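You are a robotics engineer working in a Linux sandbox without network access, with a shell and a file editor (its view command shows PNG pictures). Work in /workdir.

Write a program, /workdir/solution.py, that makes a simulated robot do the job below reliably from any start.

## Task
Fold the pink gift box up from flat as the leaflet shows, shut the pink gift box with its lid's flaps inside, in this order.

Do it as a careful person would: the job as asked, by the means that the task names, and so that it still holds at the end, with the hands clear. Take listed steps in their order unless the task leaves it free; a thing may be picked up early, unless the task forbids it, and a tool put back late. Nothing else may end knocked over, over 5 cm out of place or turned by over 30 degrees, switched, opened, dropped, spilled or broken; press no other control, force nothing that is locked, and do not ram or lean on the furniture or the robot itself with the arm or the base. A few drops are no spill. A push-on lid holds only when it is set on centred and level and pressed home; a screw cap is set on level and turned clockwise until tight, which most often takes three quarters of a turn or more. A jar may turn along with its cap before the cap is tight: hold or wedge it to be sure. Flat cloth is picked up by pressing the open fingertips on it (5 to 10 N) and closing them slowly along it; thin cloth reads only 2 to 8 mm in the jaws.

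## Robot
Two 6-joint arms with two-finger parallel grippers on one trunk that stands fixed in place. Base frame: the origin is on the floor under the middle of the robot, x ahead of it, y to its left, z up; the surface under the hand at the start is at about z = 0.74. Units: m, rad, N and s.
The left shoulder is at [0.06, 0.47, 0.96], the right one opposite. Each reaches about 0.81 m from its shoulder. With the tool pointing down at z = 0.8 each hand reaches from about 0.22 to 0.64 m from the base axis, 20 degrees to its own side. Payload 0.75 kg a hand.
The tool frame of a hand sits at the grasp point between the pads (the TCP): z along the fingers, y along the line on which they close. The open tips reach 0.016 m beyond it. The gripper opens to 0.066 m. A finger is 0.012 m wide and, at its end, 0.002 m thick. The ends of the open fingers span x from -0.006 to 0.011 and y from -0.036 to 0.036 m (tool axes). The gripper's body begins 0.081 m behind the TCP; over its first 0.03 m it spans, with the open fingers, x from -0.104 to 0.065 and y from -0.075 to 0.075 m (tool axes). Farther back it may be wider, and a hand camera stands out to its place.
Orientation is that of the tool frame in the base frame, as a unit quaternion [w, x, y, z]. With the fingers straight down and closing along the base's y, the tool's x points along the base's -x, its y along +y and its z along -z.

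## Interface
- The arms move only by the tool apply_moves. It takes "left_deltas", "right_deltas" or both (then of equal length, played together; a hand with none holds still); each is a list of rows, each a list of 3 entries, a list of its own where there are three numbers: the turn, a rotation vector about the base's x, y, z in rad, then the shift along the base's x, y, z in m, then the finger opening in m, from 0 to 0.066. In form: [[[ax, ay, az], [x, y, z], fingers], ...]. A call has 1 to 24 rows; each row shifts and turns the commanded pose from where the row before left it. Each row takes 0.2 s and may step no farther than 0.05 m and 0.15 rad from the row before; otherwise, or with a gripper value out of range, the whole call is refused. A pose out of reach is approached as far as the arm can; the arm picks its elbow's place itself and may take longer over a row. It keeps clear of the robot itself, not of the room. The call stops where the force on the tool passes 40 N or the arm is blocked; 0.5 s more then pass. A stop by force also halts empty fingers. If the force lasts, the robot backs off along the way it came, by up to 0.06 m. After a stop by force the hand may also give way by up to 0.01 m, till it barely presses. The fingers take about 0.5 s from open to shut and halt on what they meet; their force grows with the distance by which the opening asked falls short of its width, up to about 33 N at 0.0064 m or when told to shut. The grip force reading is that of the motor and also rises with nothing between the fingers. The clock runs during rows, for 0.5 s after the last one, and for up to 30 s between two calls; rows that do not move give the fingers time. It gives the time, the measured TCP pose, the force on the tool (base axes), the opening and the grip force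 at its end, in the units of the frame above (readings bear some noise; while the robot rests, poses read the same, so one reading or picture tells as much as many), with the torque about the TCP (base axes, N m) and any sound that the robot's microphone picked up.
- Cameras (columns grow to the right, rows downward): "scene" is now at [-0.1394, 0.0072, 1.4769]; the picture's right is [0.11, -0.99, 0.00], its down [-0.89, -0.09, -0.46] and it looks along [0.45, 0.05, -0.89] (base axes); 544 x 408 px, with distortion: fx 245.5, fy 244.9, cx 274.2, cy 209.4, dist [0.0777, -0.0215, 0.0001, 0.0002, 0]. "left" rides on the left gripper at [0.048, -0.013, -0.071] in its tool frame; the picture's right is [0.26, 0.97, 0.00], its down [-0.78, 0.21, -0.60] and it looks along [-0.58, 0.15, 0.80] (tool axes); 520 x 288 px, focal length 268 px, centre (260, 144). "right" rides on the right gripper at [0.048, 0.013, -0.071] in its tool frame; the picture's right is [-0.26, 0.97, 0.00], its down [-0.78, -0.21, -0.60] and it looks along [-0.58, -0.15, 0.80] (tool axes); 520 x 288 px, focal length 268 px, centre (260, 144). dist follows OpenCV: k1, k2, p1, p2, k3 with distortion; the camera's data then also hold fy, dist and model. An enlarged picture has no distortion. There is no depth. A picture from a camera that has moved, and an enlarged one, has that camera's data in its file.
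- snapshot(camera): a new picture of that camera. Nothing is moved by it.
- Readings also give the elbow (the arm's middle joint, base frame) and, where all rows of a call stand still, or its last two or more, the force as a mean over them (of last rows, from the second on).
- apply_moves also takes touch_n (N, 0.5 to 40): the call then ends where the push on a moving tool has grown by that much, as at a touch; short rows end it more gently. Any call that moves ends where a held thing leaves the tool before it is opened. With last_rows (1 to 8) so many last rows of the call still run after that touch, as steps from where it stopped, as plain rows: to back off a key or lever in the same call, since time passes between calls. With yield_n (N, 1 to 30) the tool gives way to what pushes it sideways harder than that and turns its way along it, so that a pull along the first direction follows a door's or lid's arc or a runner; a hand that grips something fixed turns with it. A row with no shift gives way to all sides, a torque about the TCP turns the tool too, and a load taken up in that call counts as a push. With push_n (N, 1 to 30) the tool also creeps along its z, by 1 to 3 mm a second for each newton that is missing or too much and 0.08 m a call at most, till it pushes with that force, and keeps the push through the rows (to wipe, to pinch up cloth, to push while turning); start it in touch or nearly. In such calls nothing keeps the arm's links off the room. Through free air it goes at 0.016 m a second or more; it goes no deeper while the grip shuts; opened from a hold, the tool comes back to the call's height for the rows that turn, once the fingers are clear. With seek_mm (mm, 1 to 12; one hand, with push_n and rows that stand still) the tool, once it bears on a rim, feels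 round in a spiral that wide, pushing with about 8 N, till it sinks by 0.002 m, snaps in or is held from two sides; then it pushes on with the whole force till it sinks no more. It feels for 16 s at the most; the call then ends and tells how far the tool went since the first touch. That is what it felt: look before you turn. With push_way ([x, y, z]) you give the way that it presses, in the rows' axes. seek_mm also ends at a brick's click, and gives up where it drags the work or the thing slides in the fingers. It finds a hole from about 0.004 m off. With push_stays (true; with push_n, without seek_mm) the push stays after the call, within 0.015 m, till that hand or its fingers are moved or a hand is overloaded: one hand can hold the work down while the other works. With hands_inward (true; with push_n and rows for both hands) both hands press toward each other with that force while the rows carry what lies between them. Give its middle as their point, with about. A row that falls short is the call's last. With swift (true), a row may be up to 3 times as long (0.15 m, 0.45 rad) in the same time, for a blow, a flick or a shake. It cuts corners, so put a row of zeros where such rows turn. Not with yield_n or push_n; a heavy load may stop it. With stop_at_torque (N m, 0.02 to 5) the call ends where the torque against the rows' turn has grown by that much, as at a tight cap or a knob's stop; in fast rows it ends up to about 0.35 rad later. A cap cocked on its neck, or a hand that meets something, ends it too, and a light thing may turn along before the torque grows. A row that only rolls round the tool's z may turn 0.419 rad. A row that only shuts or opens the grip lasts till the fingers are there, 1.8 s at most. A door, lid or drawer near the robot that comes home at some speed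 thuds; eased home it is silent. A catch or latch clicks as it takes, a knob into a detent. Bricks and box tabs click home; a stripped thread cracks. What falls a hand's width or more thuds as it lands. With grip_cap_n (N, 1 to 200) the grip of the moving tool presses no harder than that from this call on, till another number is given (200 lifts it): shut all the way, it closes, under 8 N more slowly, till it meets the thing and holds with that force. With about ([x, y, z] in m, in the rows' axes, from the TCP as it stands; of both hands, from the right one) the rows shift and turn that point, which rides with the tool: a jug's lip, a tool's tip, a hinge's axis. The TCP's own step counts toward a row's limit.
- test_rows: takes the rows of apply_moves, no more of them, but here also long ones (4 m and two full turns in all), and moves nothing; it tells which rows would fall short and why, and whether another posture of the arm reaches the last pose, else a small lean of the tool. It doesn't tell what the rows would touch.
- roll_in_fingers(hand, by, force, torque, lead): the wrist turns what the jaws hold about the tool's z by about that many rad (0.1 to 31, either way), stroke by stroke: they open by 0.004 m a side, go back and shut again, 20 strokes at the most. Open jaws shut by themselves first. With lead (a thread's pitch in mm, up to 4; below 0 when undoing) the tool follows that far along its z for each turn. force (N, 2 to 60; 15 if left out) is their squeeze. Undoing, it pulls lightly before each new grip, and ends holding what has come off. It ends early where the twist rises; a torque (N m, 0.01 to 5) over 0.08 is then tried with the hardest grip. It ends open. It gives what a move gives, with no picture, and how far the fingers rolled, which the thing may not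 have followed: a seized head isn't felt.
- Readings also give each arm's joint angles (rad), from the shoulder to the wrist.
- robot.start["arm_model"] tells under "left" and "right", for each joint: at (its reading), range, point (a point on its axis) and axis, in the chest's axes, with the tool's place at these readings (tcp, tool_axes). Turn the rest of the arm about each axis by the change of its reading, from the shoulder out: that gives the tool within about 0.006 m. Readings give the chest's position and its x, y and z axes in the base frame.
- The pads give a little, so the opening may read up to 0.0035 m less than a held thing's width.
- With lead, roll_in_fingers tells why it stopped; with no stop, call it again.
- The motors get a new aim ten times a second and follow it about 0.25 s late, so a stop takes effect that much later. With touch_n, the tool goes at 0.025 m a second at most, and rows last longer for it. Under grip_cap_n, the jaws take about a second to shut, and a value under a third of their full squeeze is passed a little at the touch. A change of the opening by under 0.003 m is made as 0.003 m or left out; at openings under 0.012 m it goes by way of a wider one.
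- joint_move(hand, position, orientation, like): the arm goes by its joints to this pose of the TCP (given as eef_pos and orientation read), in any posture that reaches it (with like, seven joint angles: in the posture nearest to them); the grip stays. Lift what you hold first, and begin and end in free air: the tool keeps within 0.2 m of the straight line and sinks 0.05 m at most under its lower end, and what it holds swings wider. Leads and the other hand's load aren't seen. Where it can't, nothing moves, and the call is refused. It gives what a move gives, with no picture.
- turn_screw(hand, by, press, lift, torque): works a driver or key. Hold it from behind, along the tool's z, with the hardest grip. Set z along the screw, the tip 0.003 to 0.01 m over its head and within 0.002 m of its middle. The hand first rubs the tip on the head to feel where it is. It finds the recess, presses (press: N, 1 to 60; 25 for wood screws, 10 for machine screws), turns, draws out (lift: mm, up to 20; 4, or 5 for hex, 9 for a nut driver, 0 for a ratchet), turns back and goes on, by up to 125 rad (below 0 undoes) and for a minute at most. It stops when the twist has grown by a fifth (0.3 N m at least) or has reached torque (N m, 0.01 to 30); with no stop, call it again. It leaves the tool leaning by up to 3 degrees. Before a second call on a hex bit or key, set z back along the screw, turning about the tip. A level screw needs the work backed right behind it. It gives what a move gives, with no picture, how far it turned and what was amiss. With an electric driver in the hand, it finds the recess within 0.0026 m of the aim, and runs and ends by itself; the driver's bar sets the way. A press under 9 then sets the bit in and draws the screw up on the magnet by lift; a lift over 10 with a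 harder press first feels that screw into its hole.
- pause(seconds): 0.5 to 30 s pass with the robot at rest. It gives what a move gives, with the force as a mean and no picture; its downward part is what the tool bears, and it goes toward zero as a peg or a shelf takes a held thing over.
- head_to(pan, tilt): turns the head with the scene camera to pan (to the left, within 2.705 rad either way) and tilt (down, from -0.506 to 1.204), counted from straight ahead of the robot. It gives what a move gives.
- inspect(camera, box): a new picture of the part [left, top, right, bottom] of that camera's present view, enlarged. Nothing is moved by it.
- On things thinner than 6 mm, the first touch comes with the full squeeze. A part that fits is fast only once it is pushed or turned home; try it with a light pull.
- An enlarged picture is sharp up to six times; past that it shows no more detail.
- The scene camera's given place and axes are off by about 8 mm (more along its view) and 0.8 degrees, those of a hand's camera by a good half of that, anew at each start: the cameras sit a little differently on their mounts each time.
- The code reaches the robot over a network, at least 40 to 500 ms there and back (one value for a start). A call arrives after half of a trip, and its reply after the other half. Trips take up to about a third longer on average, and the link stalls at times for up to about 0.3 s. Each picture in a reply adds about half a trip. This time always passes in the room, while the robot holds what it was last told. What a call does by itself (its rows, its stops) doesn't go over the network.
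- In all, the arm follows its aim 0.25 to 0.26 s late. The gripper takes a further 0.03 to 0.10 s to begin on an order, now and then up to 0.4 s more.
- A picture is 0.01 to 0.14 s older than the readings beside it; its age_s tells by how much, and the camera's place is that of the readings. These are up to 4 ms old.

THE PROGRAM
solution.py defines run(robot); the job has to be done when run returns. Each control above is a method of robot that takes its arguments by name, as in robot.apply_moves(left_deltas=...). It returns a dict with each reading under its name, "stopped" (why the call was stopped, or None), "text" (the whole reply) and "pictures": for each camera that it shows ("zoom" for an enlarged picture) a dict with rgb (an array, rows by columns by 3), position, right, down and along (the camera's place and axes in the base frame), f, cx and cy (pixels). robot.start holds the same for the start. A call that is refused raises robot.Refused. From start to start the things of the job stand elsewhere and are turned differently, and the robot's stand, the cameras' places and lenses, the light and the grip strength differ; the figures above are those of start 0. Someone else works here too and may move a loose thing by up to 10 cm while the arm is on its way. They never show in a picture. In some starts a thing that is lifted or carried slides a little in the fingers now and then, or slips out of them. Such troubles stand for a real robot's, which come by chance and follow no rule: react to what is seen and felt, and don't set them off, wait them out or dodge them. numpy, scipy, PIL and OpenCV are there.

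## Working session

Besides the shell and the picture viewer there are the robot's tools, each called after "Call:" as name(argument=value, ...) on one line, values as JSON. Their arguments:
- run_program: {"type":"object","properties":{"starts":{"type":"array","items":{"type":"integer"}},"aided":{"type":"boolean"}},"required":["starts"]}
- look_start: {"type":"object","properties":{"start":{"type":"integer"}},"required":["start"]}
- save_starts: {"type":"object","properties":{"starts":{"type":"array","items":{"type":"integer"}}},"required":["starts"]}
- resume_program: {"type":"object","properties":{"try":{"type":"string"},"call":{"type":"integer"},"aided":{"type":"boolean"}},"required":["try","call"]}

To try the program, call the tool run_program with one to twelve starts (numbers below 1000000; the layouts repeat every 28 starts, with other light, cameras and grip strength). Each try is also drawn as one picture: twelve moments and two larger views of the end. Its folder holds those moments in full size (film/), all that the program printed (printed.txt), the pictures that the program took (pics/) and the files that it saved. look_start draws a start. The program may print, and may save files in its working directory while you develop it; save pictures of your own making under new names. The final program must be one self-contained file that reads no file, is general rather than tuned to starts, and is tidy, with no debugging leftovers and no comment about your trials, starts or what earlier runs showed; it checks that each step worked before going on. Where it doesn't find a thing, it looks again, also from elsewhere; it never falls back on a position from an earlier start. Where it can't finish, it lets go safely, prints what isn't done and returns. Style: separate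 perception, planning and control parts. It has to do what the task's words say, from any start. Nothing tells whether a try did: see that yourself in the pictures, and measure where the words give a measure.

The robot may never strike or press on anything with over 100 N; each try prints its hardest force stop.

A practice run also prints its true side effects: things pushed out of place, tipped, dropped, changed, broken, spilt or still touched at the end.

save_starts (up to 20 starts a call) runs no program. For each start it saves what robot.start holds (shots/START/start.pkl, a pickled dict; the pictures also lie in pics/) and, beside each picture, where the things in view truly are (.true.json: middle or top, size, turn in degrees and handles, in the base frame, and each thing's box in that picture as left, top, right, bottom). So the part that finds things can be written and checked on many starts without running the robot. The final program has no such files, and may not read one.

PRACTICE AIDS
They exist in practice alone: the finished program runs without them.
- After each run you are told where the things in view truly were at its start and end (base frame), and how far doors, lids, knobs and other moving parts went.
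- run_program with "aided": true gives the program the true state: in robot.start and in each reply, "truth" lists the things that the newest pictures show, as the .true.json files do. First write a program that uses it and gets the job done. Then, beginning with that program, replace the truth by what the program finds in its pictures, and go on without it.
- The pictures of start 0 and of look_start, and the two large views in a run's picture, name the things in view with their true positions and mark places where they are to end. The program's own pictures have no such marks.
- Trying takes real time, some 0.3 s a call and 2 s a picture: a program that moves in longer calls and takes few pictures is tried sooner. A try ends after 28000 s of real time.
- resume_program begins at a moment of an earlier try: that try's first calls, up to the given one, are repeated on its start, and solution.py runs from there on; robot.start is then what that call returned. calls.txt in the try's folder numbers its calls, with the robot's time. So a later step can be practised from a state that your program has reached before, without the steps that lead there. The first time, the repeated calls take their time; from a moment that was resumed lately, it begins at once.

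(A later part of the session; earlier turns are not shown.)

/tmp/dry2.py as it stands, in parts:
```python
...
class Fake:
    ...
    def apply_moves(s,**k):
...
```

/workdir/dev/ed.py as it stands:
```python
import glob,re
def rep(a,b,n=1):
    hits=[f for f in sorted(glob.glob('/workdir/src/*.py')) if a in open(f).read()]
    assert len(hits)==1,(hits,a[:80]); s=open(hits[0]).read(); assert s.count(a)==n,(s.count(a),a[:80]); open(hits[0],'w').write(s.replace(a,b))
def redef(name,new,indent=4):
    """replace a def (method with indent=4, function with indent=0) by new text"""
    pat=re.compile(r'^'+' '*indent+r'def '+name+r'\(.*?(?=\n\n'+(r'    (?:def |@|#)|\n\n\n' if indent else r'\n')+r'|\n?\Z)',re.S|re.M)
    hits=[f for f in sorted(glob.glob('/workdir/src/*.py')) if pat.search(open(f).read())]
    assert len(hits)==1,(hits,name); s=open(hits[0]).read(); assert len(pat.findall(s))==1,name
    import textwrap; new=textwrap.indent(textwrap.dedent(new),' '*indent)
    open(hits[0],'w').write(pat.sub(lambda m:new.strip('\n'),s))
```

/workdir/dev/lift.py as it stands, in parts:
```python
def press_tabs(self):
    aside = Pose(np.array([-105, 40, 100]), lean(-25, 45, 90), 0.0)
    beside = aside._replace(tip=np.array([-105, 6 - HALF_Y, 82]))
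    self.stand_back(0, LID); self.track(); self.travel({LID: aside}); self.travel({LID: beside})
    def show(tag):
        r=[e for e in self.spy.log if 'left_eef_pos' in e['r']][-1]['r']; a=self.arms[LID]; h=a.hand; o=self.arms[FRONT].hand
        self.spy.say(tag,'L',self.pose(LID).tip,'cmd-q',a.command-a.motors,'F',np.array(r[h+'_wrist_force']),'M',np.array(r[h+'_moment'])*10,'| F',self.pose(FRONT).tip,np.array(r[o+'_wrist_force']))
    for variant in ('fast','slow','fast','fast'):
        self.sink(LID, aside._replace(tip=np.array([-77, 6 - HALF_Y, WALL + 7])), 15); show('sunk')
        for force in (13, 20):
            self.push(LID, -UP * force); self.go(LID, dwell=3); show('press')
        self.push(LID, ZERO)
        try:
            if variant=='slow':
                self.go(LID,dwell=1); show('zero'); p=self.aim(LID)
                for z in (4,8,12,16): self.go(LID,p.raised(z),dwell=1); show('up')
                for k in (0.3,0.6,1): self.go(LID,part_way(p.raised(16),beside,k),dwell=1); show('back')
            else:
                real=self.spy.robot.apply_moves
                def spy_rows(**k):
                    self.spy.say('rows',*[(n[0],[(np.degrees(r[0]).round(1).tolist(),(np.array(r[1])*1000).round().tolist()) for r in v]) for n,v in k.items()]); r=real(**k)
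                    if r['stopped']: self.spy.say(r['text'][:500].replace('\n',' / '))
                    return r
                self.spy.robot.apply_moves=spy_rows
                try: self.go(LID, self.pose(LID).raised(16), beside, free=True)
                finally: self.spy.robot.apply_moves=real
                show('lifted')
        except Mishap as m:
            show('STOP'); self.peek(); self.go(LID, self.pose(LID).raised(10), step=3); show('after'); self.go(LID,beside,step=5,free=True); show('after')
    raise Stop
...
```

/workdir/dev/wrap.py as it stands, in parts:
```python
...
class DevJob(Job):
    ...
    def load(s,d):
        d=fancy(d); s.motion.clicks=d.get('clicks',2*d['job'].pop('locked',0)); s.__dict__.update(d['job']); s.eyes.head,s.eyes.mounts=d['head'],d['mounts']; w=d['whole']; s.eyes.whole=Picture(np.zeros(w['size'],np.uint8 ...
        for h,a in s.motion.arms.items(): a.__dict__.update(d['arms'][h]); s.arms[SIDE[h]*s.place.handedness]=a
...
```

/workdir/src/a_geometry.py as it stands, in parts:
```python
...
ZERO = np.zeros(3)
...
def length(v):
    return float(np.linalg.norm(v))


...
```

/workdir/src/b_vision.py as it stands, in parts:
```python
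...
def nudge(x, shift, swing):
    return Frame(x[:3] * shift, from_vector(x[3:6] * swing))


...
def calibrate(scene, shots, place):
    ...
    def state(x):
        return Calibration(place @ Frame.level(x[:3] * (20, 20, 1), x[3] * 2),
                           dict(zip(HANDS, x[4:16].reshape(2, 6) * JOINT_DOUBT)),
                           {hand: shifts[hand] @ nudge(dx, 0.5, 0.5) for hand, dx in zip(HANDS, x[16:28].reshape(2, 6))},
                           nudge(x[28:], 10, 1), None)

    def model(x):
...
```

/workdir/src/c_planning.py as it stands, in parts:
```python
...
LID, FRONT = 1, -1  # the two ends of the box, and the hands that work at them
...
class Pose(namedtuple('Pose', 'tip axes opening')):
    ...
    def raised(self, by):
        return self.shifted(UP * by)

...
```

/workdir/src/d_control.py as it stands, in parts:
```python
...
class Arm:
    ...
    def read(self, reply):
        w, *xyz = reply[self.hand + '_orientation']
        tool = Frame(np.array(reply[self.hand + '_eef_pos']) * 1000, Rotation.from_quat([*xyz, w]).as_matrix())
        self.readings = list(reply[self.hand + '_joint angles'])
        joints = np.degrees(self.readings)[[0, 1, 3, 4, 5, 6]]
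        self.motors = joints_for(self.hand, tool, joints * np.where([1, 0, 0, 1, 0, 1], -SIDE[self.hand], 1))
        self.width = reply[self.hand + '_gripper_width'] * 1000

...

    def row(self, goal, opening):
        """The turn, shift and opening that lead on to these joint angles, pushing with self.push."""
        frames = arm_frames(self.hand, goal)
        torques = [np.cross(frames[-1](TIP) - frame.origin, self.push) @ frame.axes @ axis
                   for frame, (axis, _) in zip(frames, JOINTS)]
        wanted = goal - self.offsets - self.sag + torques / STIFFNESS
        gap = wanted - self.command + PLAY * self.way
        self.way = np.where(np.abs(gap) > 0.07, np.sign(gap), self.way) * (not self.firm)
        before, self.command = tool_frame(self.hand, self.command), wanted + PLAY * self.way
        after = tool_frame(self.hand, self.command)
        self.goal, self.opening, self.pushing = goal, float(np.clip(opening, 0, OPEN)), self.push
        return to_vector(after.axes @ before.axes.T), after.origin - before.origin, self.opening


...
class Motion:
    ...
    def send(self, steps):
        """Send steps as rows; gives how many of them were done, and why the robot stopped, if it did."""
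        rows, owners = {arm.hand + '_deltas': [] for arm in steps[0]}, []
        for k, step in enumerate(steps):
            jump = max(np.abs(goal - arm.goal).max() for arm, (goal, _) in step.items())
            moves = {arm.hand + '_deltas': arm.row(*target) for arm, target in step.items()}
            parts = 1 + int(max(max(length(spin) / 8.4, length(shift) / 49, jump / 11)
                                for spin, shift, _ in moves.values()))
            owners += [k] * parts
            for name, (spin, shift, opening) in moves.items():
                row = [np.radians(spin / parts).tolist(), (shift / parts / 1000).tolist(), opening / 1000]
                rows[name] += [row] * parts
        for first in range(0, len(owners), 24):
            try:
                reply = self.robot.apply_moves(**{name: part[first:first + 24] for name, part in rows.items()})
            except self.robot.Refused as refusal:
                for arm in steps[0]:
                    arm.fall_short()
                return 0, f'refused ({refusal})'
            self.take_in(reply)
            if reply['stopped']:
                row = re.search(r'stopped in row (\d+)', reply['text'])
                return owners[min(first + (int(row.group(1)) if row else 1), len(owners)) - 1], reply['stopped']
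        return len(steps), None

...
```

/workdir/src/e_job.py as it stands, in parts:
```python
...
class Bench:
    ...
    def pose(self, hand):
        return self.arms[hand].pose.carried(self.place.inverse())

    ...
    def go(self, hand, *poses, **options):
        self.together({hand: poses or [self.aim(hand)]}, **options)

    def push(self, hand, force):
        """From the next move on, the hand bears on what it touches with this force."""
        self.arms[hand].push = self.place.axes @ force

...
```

Call:
resume_program(try="088_start28", call=306, aided=true)

```text
start 28: the program ran to its end; ended at 681 s after 69 calls; force stops 0; side effects: gift box front is still touched; gift box inner is still touched; picture: runs/089_start28/film.png
truly, at the start (base frame, m): pink gift box middle [0.471, 0.002, 0.741], turned -1.0 degrees; pink gift box left front ear middle [0.356, -0.096, 0.741], turned to -0.0 degrees (shut 90.0, open 0.0); pink gift box inner wall middle [0.468, -0.146, 0.741], turned to 0.0 degrees (shut 90.0, open 0.0); pink gift box wall top middle [0.468, -0.122, 0.741], turned to -0.0 degrees (shut 90.0, open 0.0); pink gift box front wall middle [0.469, -0.097, 0.741], turned to -0.0 degrees (shut 90.0, open 0.0); pink gift box left back ear middle [0.36, 0.102, 0.741], turned to 0.0 degrees (shut 90.0, open 0.0); pink gift box left lid wing middle [0.372, 0.198, 0.741], turned to 0.0 degrees (shut 90.0, open 0.0); pink gift box left side middle [0.358, 0.004, 0.741], turned to 0.0 degrees (shut 90.0, open 0.0); pink gift box lid middle [0.475, 0.193, 0.741], turned to 0.0 degrees (shut 90.0, open 0.0); pink gift box back wall middle [0.473, 0.1, 0.741], turned to -0.0 degrees (shut 90.0, open 0.0); pink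 gift box right front ear middle [0.582, -0.101, 0.741], turned to -0.0 degrees (shut 90.0, open 0.0); pink gift box lid flap middle [0.477, 0.281, 0.741], turned to 0.0 degrees (shut 90.0, open 0.0); pink gift box right side middle [0.584, -0.001, 0.741], turned to 0.0 degrees (shut 90.0, open 0.0); pink gift box right lid wing middle [0.579, 0.193, 0.741], turned to 0.0 degrees (shut 90.0, open 0.0); pink gift box right back ear middle [0.586, 0.097, 0.741], turned to 0.0 degrees (shut 90.0, open 0.0); leaflet middle [0.743, -0.09, 0.873], turned -89.0 degrees
truly, at the end (base frame, m): pink gift box middle [0.418, -0.036, 0.741], turned 4.0 degrees; pink gift box inner wall middle [0.424, -0.106, 0.763], turned to 90.5 degrees (shut 90.0, open 0.0); pink gift box front wall middle [0.424, -0.112, 0.763], turned to 89.4 degrees (shut 90.0, open 0.0); pink gift box wall top middle [0.424, -0.109, 0.785], turned to 90.1 degrees (shut 90.0, open 0.0); pink gift box left side middle [0.327, -0.043, 0.763], turned to 89.2 degrees (shut 90.0, open 0.0); pink gift box right side middle [0.509, -0.029, 0.763], turned to 91.2 degrees (shut 90.0, open 0.0); pink gift box right back ear middle [0.479, 0.047, 0.762], turned to 80.6 degrees (shut 90.0, open 0.0); pink gift box left back ear middle [0.345, 0.035, 0.763], turned to 82.1 degrees (shut 90.0, open 0.0); pink gift box back wall middle [0.411, 0.062, 0.741], turned to 0.0 degrees (shut 90.0, open 0.0); pink gift box lid middle [0.403, 0.155, 0.742], turned to -0.0 degrees (shut 90.0, open 0.0); pink gift box left lid wing middle [0.3, 0.15, 0.742], turned to 0.1 degrees (shut 90.0, open 0.0); pink gift box right lid wing middle [0.506, 0.166, 0.742], turned to 1.1 degrees (shut 90.0, open 0.0); leaflet middle [0.743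, -0.09, 0.873], turned -89.0 degrees; pink gift box lid flap middle [0.396, 0.243, 0.742], turned to 0.5 degrees (shut 90.0, open 0.0)
truly, parts that move: pink gift box left front ear turns from 90 (shut) to 0 (open) degrees: -0 at the start, -0.2 to 153.7 on the way, 89.5 at the end; pink gift box inner wall turns from 90 (shut) to 0 (open) degrees: 0 at the start, 0 to 110.9 on the way, 90.5 at the end; pink gift box wall top turns from 90 (shut) to 0 (open) degrees: -0 at the start, -0.2 to 98.7 on the way, 90.1 at the end; pink gift box front wall turns from 90 (shut) to 0 (open) degrees: -0 at the start, -1.4 to 91.1 on the way, 89.4 at the end; pink gift box left back ear turns from 90 (shut) to 0 (open) degrees: 0 at the start, -0.1 to 149.8 on the way, 82.1 at the end; pink gift box left lid wing turns from 90 (shut) to 0 (open) degrees: 0 at the start, -1.5 to 0.3 on the way, 0.1 at the end; pink gift box left side turns from 90 (shut) to 0 (open) degrees: 0 at the start, 0 to 134.2 on the way, 89.2 at the end; pink gift box lid turns from 90 (shut) to 0 (open) degrees: 0 at the start, -0.2 to 10.6 on the way, -0 at the end
```

```bash
cd /workdir && dev/o 89 | cut -c1-420
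```

```text
#### runs/089_start28
306 == rolling the front wall in t=0
342 !! heard: click, click
345 sunk L [-73.6 -70.6  52.5] cmd-q [ 0.1 -0.5 -0.8  0.3 -0.  -0.1] F [-4.4 13.8  3.8] M [-1.2 -0.1 -1. ] | F [ 12.3 -73.5  12.4] [1.6 1.5 8.7]
346 press L [-73.8 -68.2  48.4] cmd-q [ 0.   1.3  0.1 -1.6  0.7  0.3] F [ 1.7 -3.7 12.2] M [-2.2 -2.3 -2.7] | F [ 12.2 -73.4  12.2] [1.1 2.  5.8]
347 press L [-74.2 -68.   47.7] cmd-q [ 0.1  1.9  1.1 -2.1  0.3 -0.3] F [ 0.5  2.7 19.6] M [-1.6 -3.2 -2.9] | F [ 12.1 -73.3  11.8] [2.4 1.8 5.8]
347 rows ('l', [([-2.8, -1.8, -0.7], [7.0, -11.0, 39.0]), ([-2.8, -1.8, -0.7], [7.0, -11.0, 39.0]), ([0.7, 0.2, -0.3], [-20.0, -1.0, 4.0]), ([-0.1, -0.0, 0.1], [-16.0, -3.0, 9.0])])
348 lifted L [-105.4  -72.9   82.2] cmd-q [ 0.1 -2.4 -0.2 -0.1  0.5 -0.3] F [  4.4 -15.5  -6.4] M [-1.8 -0.2 -2.4] | F [ 12.3 -73.6  11. ] [-0.3  0.8  8.2]
351 sunk L [-74.6 -70.2  51. ] cmd-q [ 0.2 -0.4 -0.8  0.3 -0.2 -0.2] F [-3.1 11.3  4.2] M [1.8 0.6 2.2] | F [ 12.3 -73.6  10.9] [1.2 1.1 7.2]
352 press L [-74.4 -69.8  47.4] cmd-q [ 0.1  0.9  1.1 -1.1  0.1 -0.2] F [ 0.1 -2.4 15.9] M [ 1.5 -1.1  2.2] | F [ 12.3 -73.7  10.9] [1.5 1.  6.6]
353 press L [-74.4 -69.7  47.2] cmd-q [ 0.1  1.7  1.9 -1.8 -0.  -0.4] F [ 2.3 -8.9 22.4] M [ 1.3 -2.1  2.2] | F [ 12.3 -73.7  10.8] [1.2 0.9 6.2]
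354 zero L [-74.8 -69.7  48.7] cmd-q [ 0.1 -2.2 -1.1  0.3  0.1 -0.3] F [ 0.7 -0.7 -5.2] M [-1.5 -0.6 -2.4] | F [ 12.1 -73.7  10.7] [0.6 0.2 7.2]
355 up L [-74.3 -70.5  52.9] cmd-q [ 0.1 -2.4 -0.6  0.5 -0.1 -0.5] F [ 0.3 -0.9 -6.4] M [-1.2 -0.6 -1.9] | F [ 12.1 -73.7  10.7] [1.2 1.  7.3]
356 up L [-74.3 -70.6  56.9] cmd-q [ 0.1 -2.4 -0.6  0.4 -0.1 -0.4] F [ 1.  -0.8 -5.3] M [-1.5 -0.6 -1.6] | F [ 12.1 -73.7  10.7] [1.2 0.3 8.2]
357 up L [-74.6 -70.5  60.7] cmd-q [ 0.1 -2.4 -0.6  0.4 -0.1 -0.3] F [ 0.5 -1.4 -5. ] M [-2.2 -0.3 -2.1] | F [ 12.1 -73.8  10.7] [0.8 0.5 7.8]
358 up L [-73.9 -72.3  69.2] cmd-q [ 0.1 -2.2 -0.3  0.3 -0.2 -0.2] F [  4.5 -17.6  -5.6] M [2.  0.  1.8] | F [ 12.1 -73.8  10.7] [1.6 1.2 6.8]
359 back L [-86.  -71.   68.8] cmd-q [ 0.  -2.2 -0.4  0.2  0.3 -0. ] F [  3.5 -14.3  -7.1] M [-1.4 -0.3 -1.8] | F [ 12.1 -73.8  10.7] [1.8 0.7 7.7]
360 back L [-92.5 -71.1  74. ] cmd-q [-0.1 -2.3 -0.2  0.1  0.3 -0.2] F [  4.7 -15.1  -5.3] M [-1.8  0.2 -2.3] | F [ 12.1 -73.8  10.7] [0.6 0.2 5.9]
361 back L [-104.5  -71.4   81.3] cmd-q [-0.  -2.2 -0.2  0.1  0.2 -0.2] F [  4.5 -15.8  -5.1] M [-1.7 -0.3 -2.2] | F [ 12.1 -73.8  10.7] [1.1 0.7 7.9]
365 sunk L [-79.4 -72.5  52.2] cmd-q [-0.1 -0.4 -0.8  0.6 -0.4 -0.7] F [-3.4 11.9  4.1] M [1.8 0.7 2.2] | F [ 12.  -73.8  10.6] [1.4 1.3 7.7]
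366 press L [-80.1 -71.4  47.4] cmd-q [-0.   0.9  0.6 -1.4  0.1 -0.1] F [ 3.  -9.8 13.9] M [ 1.4 -1.3  2.2] | F [ 12.1 -73.9  10.5] [1.1 0.8 6.2]
367 press L [-80.1 -71.2  47.2] cmd-q [-0.   1.8  1.2 -2.3  0.2  0. ] F [ 1.2 -0.4 22. ] M [-0.5 -3.1 -0.9] | F [ 11.8 -73.9  10.3] [1.1 0.8 7.1]
367 rows ('l', [([-3.0, -1.9, -0.7], [4.0, -13.0, 39.0]), ([-3.0, -1.9, -0.7], [4.0, -13.0, 39.0]), ([0.9, 0.5, 0.2], [-26.0, 2.0, 13.0])])
368 lifted L [-112.3  -76.8   85.3] cmd-q [ 0.4 -2.1 -0.  -0.1  0.3  0. ] F [  3.2 -15.4  -4.5] M [-1.3 -0.8 -2.1] | F [ 11.6 -73.9  10.3] [1.2 0.6 7.5]
372 sunk L [-79.9 -70.   50.7] cmd-q [ 0.1 -0.6 -0.4  0.7 -0.7 -0.6] F [-3.2 13.   3.8] M [1.  0.6 1.4] | F [ 11.5 -74.   10.3] [0.7 0.3 7. ]
373 press L [-79.6 -70.   47.3] cmd-q [ 0.1  0.7  1.5 -1.1 -0.3 -0.2] F [ 0.1 -3.  16.7] M [-1.  -1.4 -0.5] | F [ 11.6 -74.2  10.1] [1.3 0.9 6.9]
374 press L [-79.6 -69.6  47.3] cmd-q [ 0.   1.7  1.9 -1.7 -0.1 -0.5] F [  3.3 -12.3  20.5] M [ 1.5 -2.2  1.6] | F [ 11.5 -74.1  10. ] [0.6 1.6 6.5]
374 rows ('l', [([-2.8, -1.7, -0.7], [4.0, -12.0, 39.0]), ([-2.8, -1.7, -0.7], [4.0, -12.0, 39.0]), ([0.6, 0.1, 0.1], [-27.0, 1.0, 13.0])])
375 lifted L [-108.8  -72.7   82.1] cmd-q [ 0.2 -2.5  0.5  0.2 -0.1 -0.3] F [  2.2 -13.7  -5.5] M [-1.5 -0.6 -1.8] | F [ 11.2 -73.9  10. ] [0.2 0.9 6.5]
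375 end t=681
```

```bash
cd /workdir && python3 - <<'EOF'
import pickle,numpy as np
np.set_printoptions(precision=1,suppress=True,linewidth=220)
for d,a,b in (('088_start28',346,354),('088_start66',369,375),('087_start34',315,322)):
    L=pickle.load(open(f'runs/{d}/log.pkl','rb')); print(d)
    for e in L:
        r=e['r']
        if a<=e['n']<=b and 'left_eef_pos' in r:
            print(e['n'],'%.1f'%r['t'],*[f"{h[0]} {np.array(r[h+'_eef_pos'])*1000} q{np.degrees(r[h+'_joint angles'])[[0,1,3,4,5,6]]} F{np.array(r[h+'_wrist_force']).round()}" for h in ('left','right')],r['stopped'] and 'STOP' or '')
EOF
grep -c "" runs/088_start28/printed.txt; ls runs/088_start28 | head -20
```

```text
088_start28
346 667.5 l [ 342.3 -103.9  810.9] q[ 73.8  55.3  59.  -47.1  49.5  -8.3] F[-3. 15.  2.] r [441.6 -99.2 771.1] q[43.7 47.9 71.3  1.5 58.6 39.1] F[-1. -1. 12.] 
347 668.5 l [ 348.2 -100.6  810.5] q[ 73.3  55.3  59.1 -47.4  49.6  -7.8] F[  4. -14.  -4.] r [441.6 -99.2 771.1] q[43.7 47.9 71.3  1.5 58.6 39.1] F[-2. -2. 12.] 
348 669.7 l [347.4 -99.2 795.1] q[ 73.3  56.8  59.3 -48.3  48.7  -6.5] F[-3. 12.  6.] r [441.6 -99.2 771.1] q[43.7 47.9 71.3  1.5 58.6 39.1] F[-2. -1. 12.] 
349 671.2 l [347.6 -98.9 793.4] q[ 73.4  56.7  60.2 -49.6  47.8  -5.2] F[  6. -14.  15.] r [441.8 -99.  770.5] q[43.7 48.  71.3  1.5 58.5 39.1] F[ 0. -0. 10.] 
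350 672.7 l [347.6 -98.6 793. ] q[ 73.3  56.7  60.2 -49.5  47.8  -5.5] F[ 4. -5. 21.] r [441.8 -98.9 770. ] q[43.7 48.  71.3  1.5 58.5 39.1] F[0. 0. 9.] 
351 674.3 l [338.1 -90.2 792.9] q[ 74.2  56.1  60.7 -47.8  51.2  -7.3] F[-2.  7.  0.] r [433.  -90.3 770.2] q[44.9 48.  71.2  2.  58.5 39.8] F[2. 3. 1.] STOP
353 676.0 l [348.1 -93.1 802.5] q[ 73.4  56.   59.  -47.5  51.5  -8.2] F[ 2. -0. -6.] r [443.3 -92.4 781.3] q[44.  47.1 70.7  1.7 58.6 39.1] F[-1. -0. -4.] 
354 677.3 l [306.9 -87.3 840.8] q[ 77.3  48.   67.1 -47.8  53.   -5.7] F[  4. -14.  -5.] r [447.7 -94.3 784.9] q[43.6 46.8 70.6  1.8 58.6 39.2] F[-0.  0. -4.] 
088_start66
369 624.4 l [ 343.8 -105.6  811.6] q[ 73.6  53.6  63.6 -51.9  44.1  -8.3] F[  4. -15.  -6.] r [ 445.7 -116.5  771.3] q[43.  48.3 70.4 -1.5 62.4 41.6] F[-1. -1.  6.] 
370 625.3 l [ 342.1 -110.2  803.6] q[ 73.9  55.   62.8 -53.4  43.3  -6.6] F[-4.  9.  4.] r [ 445.7 -116.5  771.3] q[43.  48.3 70.4 -1.5 62.4 41.6] F[-1. -0.  6.] 
371 626.7 l [ 341.5 -109.3  797.7] q[ 73.9  55.4  63.  -53.5  43.   -6.5] F[ 2. -6. 13.] r [ 445.7 -117.1  770.7] q[43.  48.4 70.4 -1.5 62.4 41.6] F[-1. -0.  5.] 
372 628.2 l [331.  -98.8 798. ] q[ 74.8  53.7  65.8 -52.9  44.8  -7.1] F[-2.  5.  1.] r [ 435.3 -106.9  770. ] q[44.4 48.4 70.4 -0.9 62.5 42. ] F[2. 3. 1.] STOP
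374 629.5 l [ 332.9 -108.9  814.2] q[ 74.8  53.3  63.9 -52.7  44.8  -8. ] F[  2. -10.  -6.] r [ 452.6 -116.2  777.1] q[42.6 48.3 69.1 -1.7 63.  41.6] F[ 4.  4. -4.] 
375 630.7 l [299.7 -95.5 849. ] q[ 77.9  45.3  72.4 -53.1  46.2  -6. ] F[  3. -13.  -5.] r [ 452.8 -115.9  777.5] q[42.6 48.3 69.1 -1.7 63.  41.6] F[ 6.  4. -5.] 
087_start34
315 595.4 l [ 349.5 -106.9  796.1] q[ 72.8  56.6  59.6 -48.4  45.3  -7. ] F[-3.  8.  3.] r [ 441.1 -116.7  770.3] q[40.8 46.8 73.8  6.2 59.  42.2] F[ 2.  4. 10.] 
317 597.4 l [ 349.3 -106.2  794. ] q[ 72.7  56.5  60.2 -48.5  44.7  -7.1] F[  4. -11.  14.] r [ 441.2 -116.8  769.9] q[40.8 46.8 73.9  6.2 59.  42.2] F[3. 2. 8.] 
319 599.6 l [346.  -99.4 796.3] q[ 72.7  56.2  59.1 -44.4  48.3 -13.1] F[ 2. -8. -1.] r [ 438.9 -114.8  769.8] q[41.  46.8 73.9  6.4 59.  42.6] F[1. 1. 1.] STOP
321 601.4 l [ 349.7 -107.   812.1] q[ 72.7  55.6  57.7 -45.   48.3 -13. ] F[  3. -16.  -6.] r [ 445.7 -111.2  780.2] q[41.  46.3 72.7  6.  59.5 42.6] F[-1. -0. -6.] 
322 602.8 l [315.8 -95.  844.6] q[ 75.7  47.9  66.  -45.3  49.9 -10.7] F[  4. -15.  -5.] r [ 446.3 -111.1  780.8] q[41.  46.2 72.6  6.  59.5 42.6] F[ 0.  1. -6.] 
5
calls.txt
film
film.png
log.pkl
out.txt
pics
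printed.txt
solution.py
```

```bash
cd /workdir && cat > solution.py <<'EOF'
import numpy as np, cv2
np.set_printoptions(precision=1,suppress=True,linewidth=220)
def run(robot):
    out=open('out.txt','w')
    def show(tag,r):
        print(tag,'%.1f'%r['t'],*[f"{h[0]} {np.array(r[h+'_eef_pos'])*1000} q{np.degrees(r[h+'_joint angles'])[[0,1,3,4,5,6]]} F{np.array(r[h+'_wrist_force']).round()}" for h in ('left','right')],r['stopped'] or '',file=out,flush=True)
    show('start',robot.start)
    for t,d in [([-2.8,-1.8,-0.7],[7,-11,39])]*2+[([0.7,0.2,-0.3],[-20,-1,4]),([0,0,0],[-16,-3,9])]:
        for k in range(3):
            show('row',robot.apply_moves(left_deltas=[[(np.radians(t)/3).tolist(),(np.array(d)/3000).tolist(),0.0]]))
EOF
```

```text
(no output)
```

Call:
resume_program(try="088_start28", call=350, aided=true)

```text
start 28: the program ran to its end; ended at 684 s after 12 calls; force stops 0; side effects: gift box front is still touched; gift box inner is still touched; picture: runs/090_start28/film.png
truly, at the start (base frame, m): pink gift box middle [0.471, 0.002, 0.741], turned -1.0 degrees; pink gift box left front ear middle [0.356, -0.096, 0.741], turned to -0.0 degrees (shut 90.0, open 0.0); pink gift box inner wall middle [0.468, -0.146, 0.741], turned to 0.0 degrees (shut 90.0, open 0.0); pink gift box wall top middle [0.468, -0.122, 0.741], turned to -0.0 degrees (shut 90.0, open 0.0); pink gift box front wall middle [0.469, -0.097, 0.741], turned to -0.0 degrees (shut 90.0, open 0.0); pink gift box left back ear middle [0.36, 0.102, 0.741], turned to 0.0 degrees (shut 90.0, open 0.0); pink gift box left lid wing middle [0.372, 0.198, 0.741], turned to 0.0 degrees (shut 90.0, open 0.0); pink gift box left side middle [0.358, 0.004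, 0.741], turned to 0.0 degrees (shut 90.0, open 0.0); pink gift box lid middle [0.475, 0.193, 0.741], turned to 0.0 degrees (shut 90.0, open 0.0); pink gift box back wall middle [0.473, 0.1, 0.741], turned to -0.0 degrees (shut 90.0, open 0.0); pink gift box right front ear middle [0.582, -0.101, 0.741], turned to -0.0 degrees (shut 90.0, open 0.0); pink gift box lid flap middle [0.477, 0.281, 0.741], turned to 0.0 degrees (shut 90.0, open 0.0); pink gift box right side middle [0.584, -0.001, 0.741], turned to 0.0 degrees (shut 90.0, open 0.0); pink gift box right lid wing middle [0.579, 0.193, 0.741], turned to 0.0 degrees (shut 90.0, open 0.0); pink gift box right back ear middle [0.586, 0.097, 0.741], turned to 0.0 degrees (shut 90.0, open 0.0); leaflet middle [0.743, -0.09, 0.873], turned -89.0 degrees
truly, at the end (base frame, m): pink gift box middle [0.421, -0.033, 0.741], turned 4.0 degrees; pink gift box inner wall middle [0.426, -0.103, 0.764], turned to 100.5 degrees (shut 90.0, open 0.0); pink gift box front wall middle [0.427, -0.109, 0.763], turned to 90.0 degrees (shut 90.0, open 0.0); pink gift box wall top middle [0.426, -0.106, 0.785], turned to 80.0 degrees (shut 90.0, open 0.0); pink gift box right front ear middle [0.49, -0.101, 0.762], turned to 89.6 degrees (shut 90.0, open 0.0); pink gift box left front ear middle [0.362, -0.111, 0.764], turned to 89.6 degrees (shut 90.0, open 0.0); pink gift box left side middle [0.329, -0.04, 0.763], turned to 88.7 degrees (shut 90.0, open 0.0); pink gift box right side middle [0.511, -0.026, 0.763], turned to 91.7 degrees (shut 90.0, open 0.0); pink gift box right back ear middle [0.482, 0.049, 0.762], turned to 80.6 degrees (shut 90.0, open 0.0); pink gift box left back ear middle [0.347, 0.038, 0.763],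 turned to 82.1 degrees (shut 90.0, open 0.0); pink gift box back wall middle [0.413, 0.065, 0.742], turned to 0.0 degrees (shut 90.0, open 0.0); pink gift box lid middle [0.406, 0.158, 0.742], turned to -0.0 degrees (shut 90.0, open 0.0); pink gift box left lid wing middle [0.303, 0.153, 0.742], turned to 0.1 degrees (shut 90.0, open 0.0); pink gift box right lid wing middle [0.509, 0.168, 0.742], turned to 1.1 degrees (shut 90.0, open 0.0); leaflet middle [0.743, -0.09, 0.873], turned -89.0 degrees; pink gift box lid flap middle [0.399, 0.246, 0.742], turned to 0.6 degrees (shut 90.0, open 0.0)
truly, parts that move: pink gift box left front ear turns from 90 (shut) to 0 (open) degrees: -0 at the start, -0 to 101 on the way, 89.6 at the end; pink gift box inner wall turns from 90 (shut) to 0 (open) degrees: 0 at the start, 0 to 110.5 on the way, 100.5 at the end; pink gift box wall top turns from 90 (shut) to 0 (open) degrees: -0 at the start, -0 to 98.4 on the way, 80 at the end; pink gift box front wall turns from 90 (shut) to 0 (open) degrees: -0 at the start, -0 to 91.1 on the way, 90 at the end; pink gift box left back ear turns from 90 (shut) to 0 (open) degrees: 0 at the start, 0 to 82.3 on the way, 82.1 at the end; pink gift box left lid wing turns from 90 (shut) to 0 (open) degrees: 0 at the start, 0 to 0.1 on the way, 0.1 at the end; pink gift box left side turns from 90 (shut) to 0 (open) degrees: 0 at the start, 0 to 90.5 on the way, 88.7 at the end; pink gift box lid turns from 90 (shut) to 0 (open) degrees: 0 at the start, -0.1 to 0 on the way, -0 at the end
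```

```bash
cd /workdir && cat runs/090_start28/out.txt
```

```text
start 672.7 l [347.5 -98.7 792.6] q[ 73.3  56.7  60.2 -49.5  47.8  -5.5] F[ 3. -6. 21.] r [441.7 -98.6 769.8] q[43.7 48.  71.3  1.5 58.5 39.1] F[0. 0. 8.] 
row 673.6 l [347.3 -98.5 792.6] q[ 73.3  56.6  60.2 -49.1  47.8  -5.9] F[ 3. -3. 15.] r [441.6 -98.5 769.8] q[43.7 48.1 71.3  1.5 58.5 39.1] F[-2. -0. 10.] 
row 674.5 l [347.  -98.3 793.2] q[ 73.2  56.6  60.  -48.2  48.   -7.2] F[ 3. -2.  9.] r [441.4 -98.3 769.8] q[43.7 48.1 71.3  1.6 58.5 39.3] F[-1. -2.  9.] 
row 675.5 l [346.7 -97.8 793.2] q[ 73.2  56.5  60.1 -48.2  48.1  -7.3] F[  5. -12.   2.] r [441.2 -98.1 769.9] q[43.8 48.1 71.3  1.6 58.5 39.4] F[-0.  0. 10.] 
row 676.4 l [346.  -96.5 794. ] q[ 73.2  56.3  60.1 -47.4  48.5  -7.7] F[ 2. -6. -1.] r [440.7 -98.2 769.7] q[43.8 48.1 71.3  1.6 58.5 39.5] F[-0. -0. 10.] 
row 677.3 l [345.6 -95.5 794.1] q[ 73.3  56.2  60.1 -47.3  48.8  -7.7] F[ 1. -2. -6.] r [440.7 -98.2 769.7] q[43.8 48.1 71.3  1.6 58.5 39.5] F[-1. -1. 10.] 
row 678.2 l [346.8 -98.5 803.9] q[ 73.3  55.6  59.7 -47.2  49.1  -8.1] F[ 1. -1. -6.] r [440.7 -98.2 769.7] q[43.8 48.1 71.3  1.6 58.5 39.5] F[-1. -0. 10.] 
row 679.1 l [ 343.3 -101.2  810.4] q[ 73.7  55.   59.7 -47.3  49.4  -7.7] F[  5. -15.  -6.] r [440.7 -98.3 769.7] q[43.8 48.1 71.3  1.6 58.5 39.5] F[ 0.  0. 10.] 
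row 680.0 l [ 336.5 -101.8  812.5] q[ 74.3  54.3  60.6 -47.5  49.4  -7.3] F[  5. -16.  -6.] r [440.7 -98.3 769.7] q[43.8 48.1 71.3  1.6 58.5 39.5] F[-0.  0. 11.] 
row 680.9 l [ 330.3 -102.   812.9] q[ 75.   54.   61.1 -47.6  49.8  -7. ] F[  5. -16.  -7.] r [440.7 -98.3 769.7] q[43.8 48.1 71.3  1.7 58.5 39.5] F[-0.  0. 10.] 
row 682.0 l [ 324.5 -101.6  815.3] q[ 75.6  53.6  61.3 -47.3  50.7  -7. ] F[  2. -11.  -6.] r [440.7 -98.3 769.7] q[43.8 48.1 71.3  1.7 58.5 39.5] F[-1. -0. 10.] 
row 682.9 l [ 320.1 -101.4  816.7] q[ 76.   53.4  61.3 -46.9  51.5  -7.2] F[ 1. -4. -7.] r [440.7 -98.3 769.7] q[43.8 48.1 71.3  1.7 58.5 39.5] F[-0. -0. 10.] 
row 683.8 l [ 315.8 -103.   821.2] q[ 76.5  53.   61.3 -46.9  51.9  -7.2] F[ 3. -8. -6.] r [440.7 -98.3 769.7] q[43.8 48.1 71.2  1.7 58.5 39.5] F[-0. -1. 11.] 
```

```bash
cd /workdir && python3 - <<'EOF'
exec(open('/workdir/dev/ed.py').read())
rep('''            jump = max(np.abs(goal - arm.goal).max() for arm, (goal, _) in step.items())
            moves = {arm.hand + '_deltas': arm.row(*target) for arm, target in step.items()}
            parts = 1 + int(max(max(length(spin) / 8.4, length(shift) / 49, jump / 11)
                                for spin, shift, _ in moves.values()))
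''','''            least = max(arm.rows_to(goal) for arm, (goal, _) in step.items())
            moves = {arm.hand + '_deltas': arm.row(*target) for arm, target in step.items()}
            parts = 1 + int(max(max(length(spin) / 8.4, length(shift) / 49, least)
                                for spin, shift, _ in moves.values()))
''')
rep('''    def row(self, goal, opening):
''','''    def rows_to(self, goal):
        """Over how many rows a step has to be spread, so that neither the joints nor the push change abruptly."""
        before = ZERO if self.pushing is None else self.pushing
        return max(np.abs(goal - self.goal).max() / 11, length(self.push - before) / 4.5)

    def row(self, goal, opening):
''')
rep('''            self.push(LID, ZERO)
            self.go(LID, self.pose(LID).raised(16), beside, free=True)
''','''            self.push(LID, ZERO)
            self.go(LID, self.pose(LID), self.pose(LID).raised(16), beside, step=8, free=True)
''')
rep('''                           {hand: shifts[hand] @ nudge(dx, 0.5, 0.5) for hand, dx in zip(HANDS, x[16:28].reshape(2, 6))},
''','''                           {hand: shifts[hand] @ nudge(dx, 0.5, 0.5)
                            for hand, dx in zip(HANDS, x[16:28].reshape(2, 6))},
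''')
EOF
python3 dev/dry.py; dev/mk final; python3 -m pyflakes solution.py 2>&1 | head; python3 - <<'EOF'
import re,ast
s=open('/workdir/solution.py').read(); t=ast.parse(s)
names=[n.name for n in ast.walk(t) if isinstance(n,(ast.FunctionDef,ast.ClassDef))]+[x.id for n in t.body if isinstance(n,ast.Assign) for tg in n.targets for x in ast.walk(tg) if isinstance(x,ast.Name)]
print([n for n in names if len(re.findall(r'\b'+n+r'\b',s))<2 and not n.startswith('__')])
for f in ast.walk(t):
    if isinstance(f,ast.FunctionDef):
        used={x.id for x in ast.walk(f) if isinstance(x,ast.Name) and isinstance(x.ctx,ast.Load)}
        un=[a.arg for a in f.args.args if a.arg not in used and a.arg!='self']+[x.id for x in ast.walk(f) if isinstance(x,ast.Name) and isinstance(x.ctx,ast.Store) and x.id not in used and x.id!='_']
        if un: print(f.name,un)
print(max(map(len,s.split('\n'))),len(s.split('\n')))
EOF
```

```text
rolling the front wall in | box=2@travel:163/come:167/bend_front_over:451[lfinger]
raising the wings | q4=15@sink:177/come:169/take:336
calls 398 t 841
python3.13: No module named pyflakes
['run']
120 1787
```

```bash
cd /workdir && dev/mk
```

```text
(no output)
```

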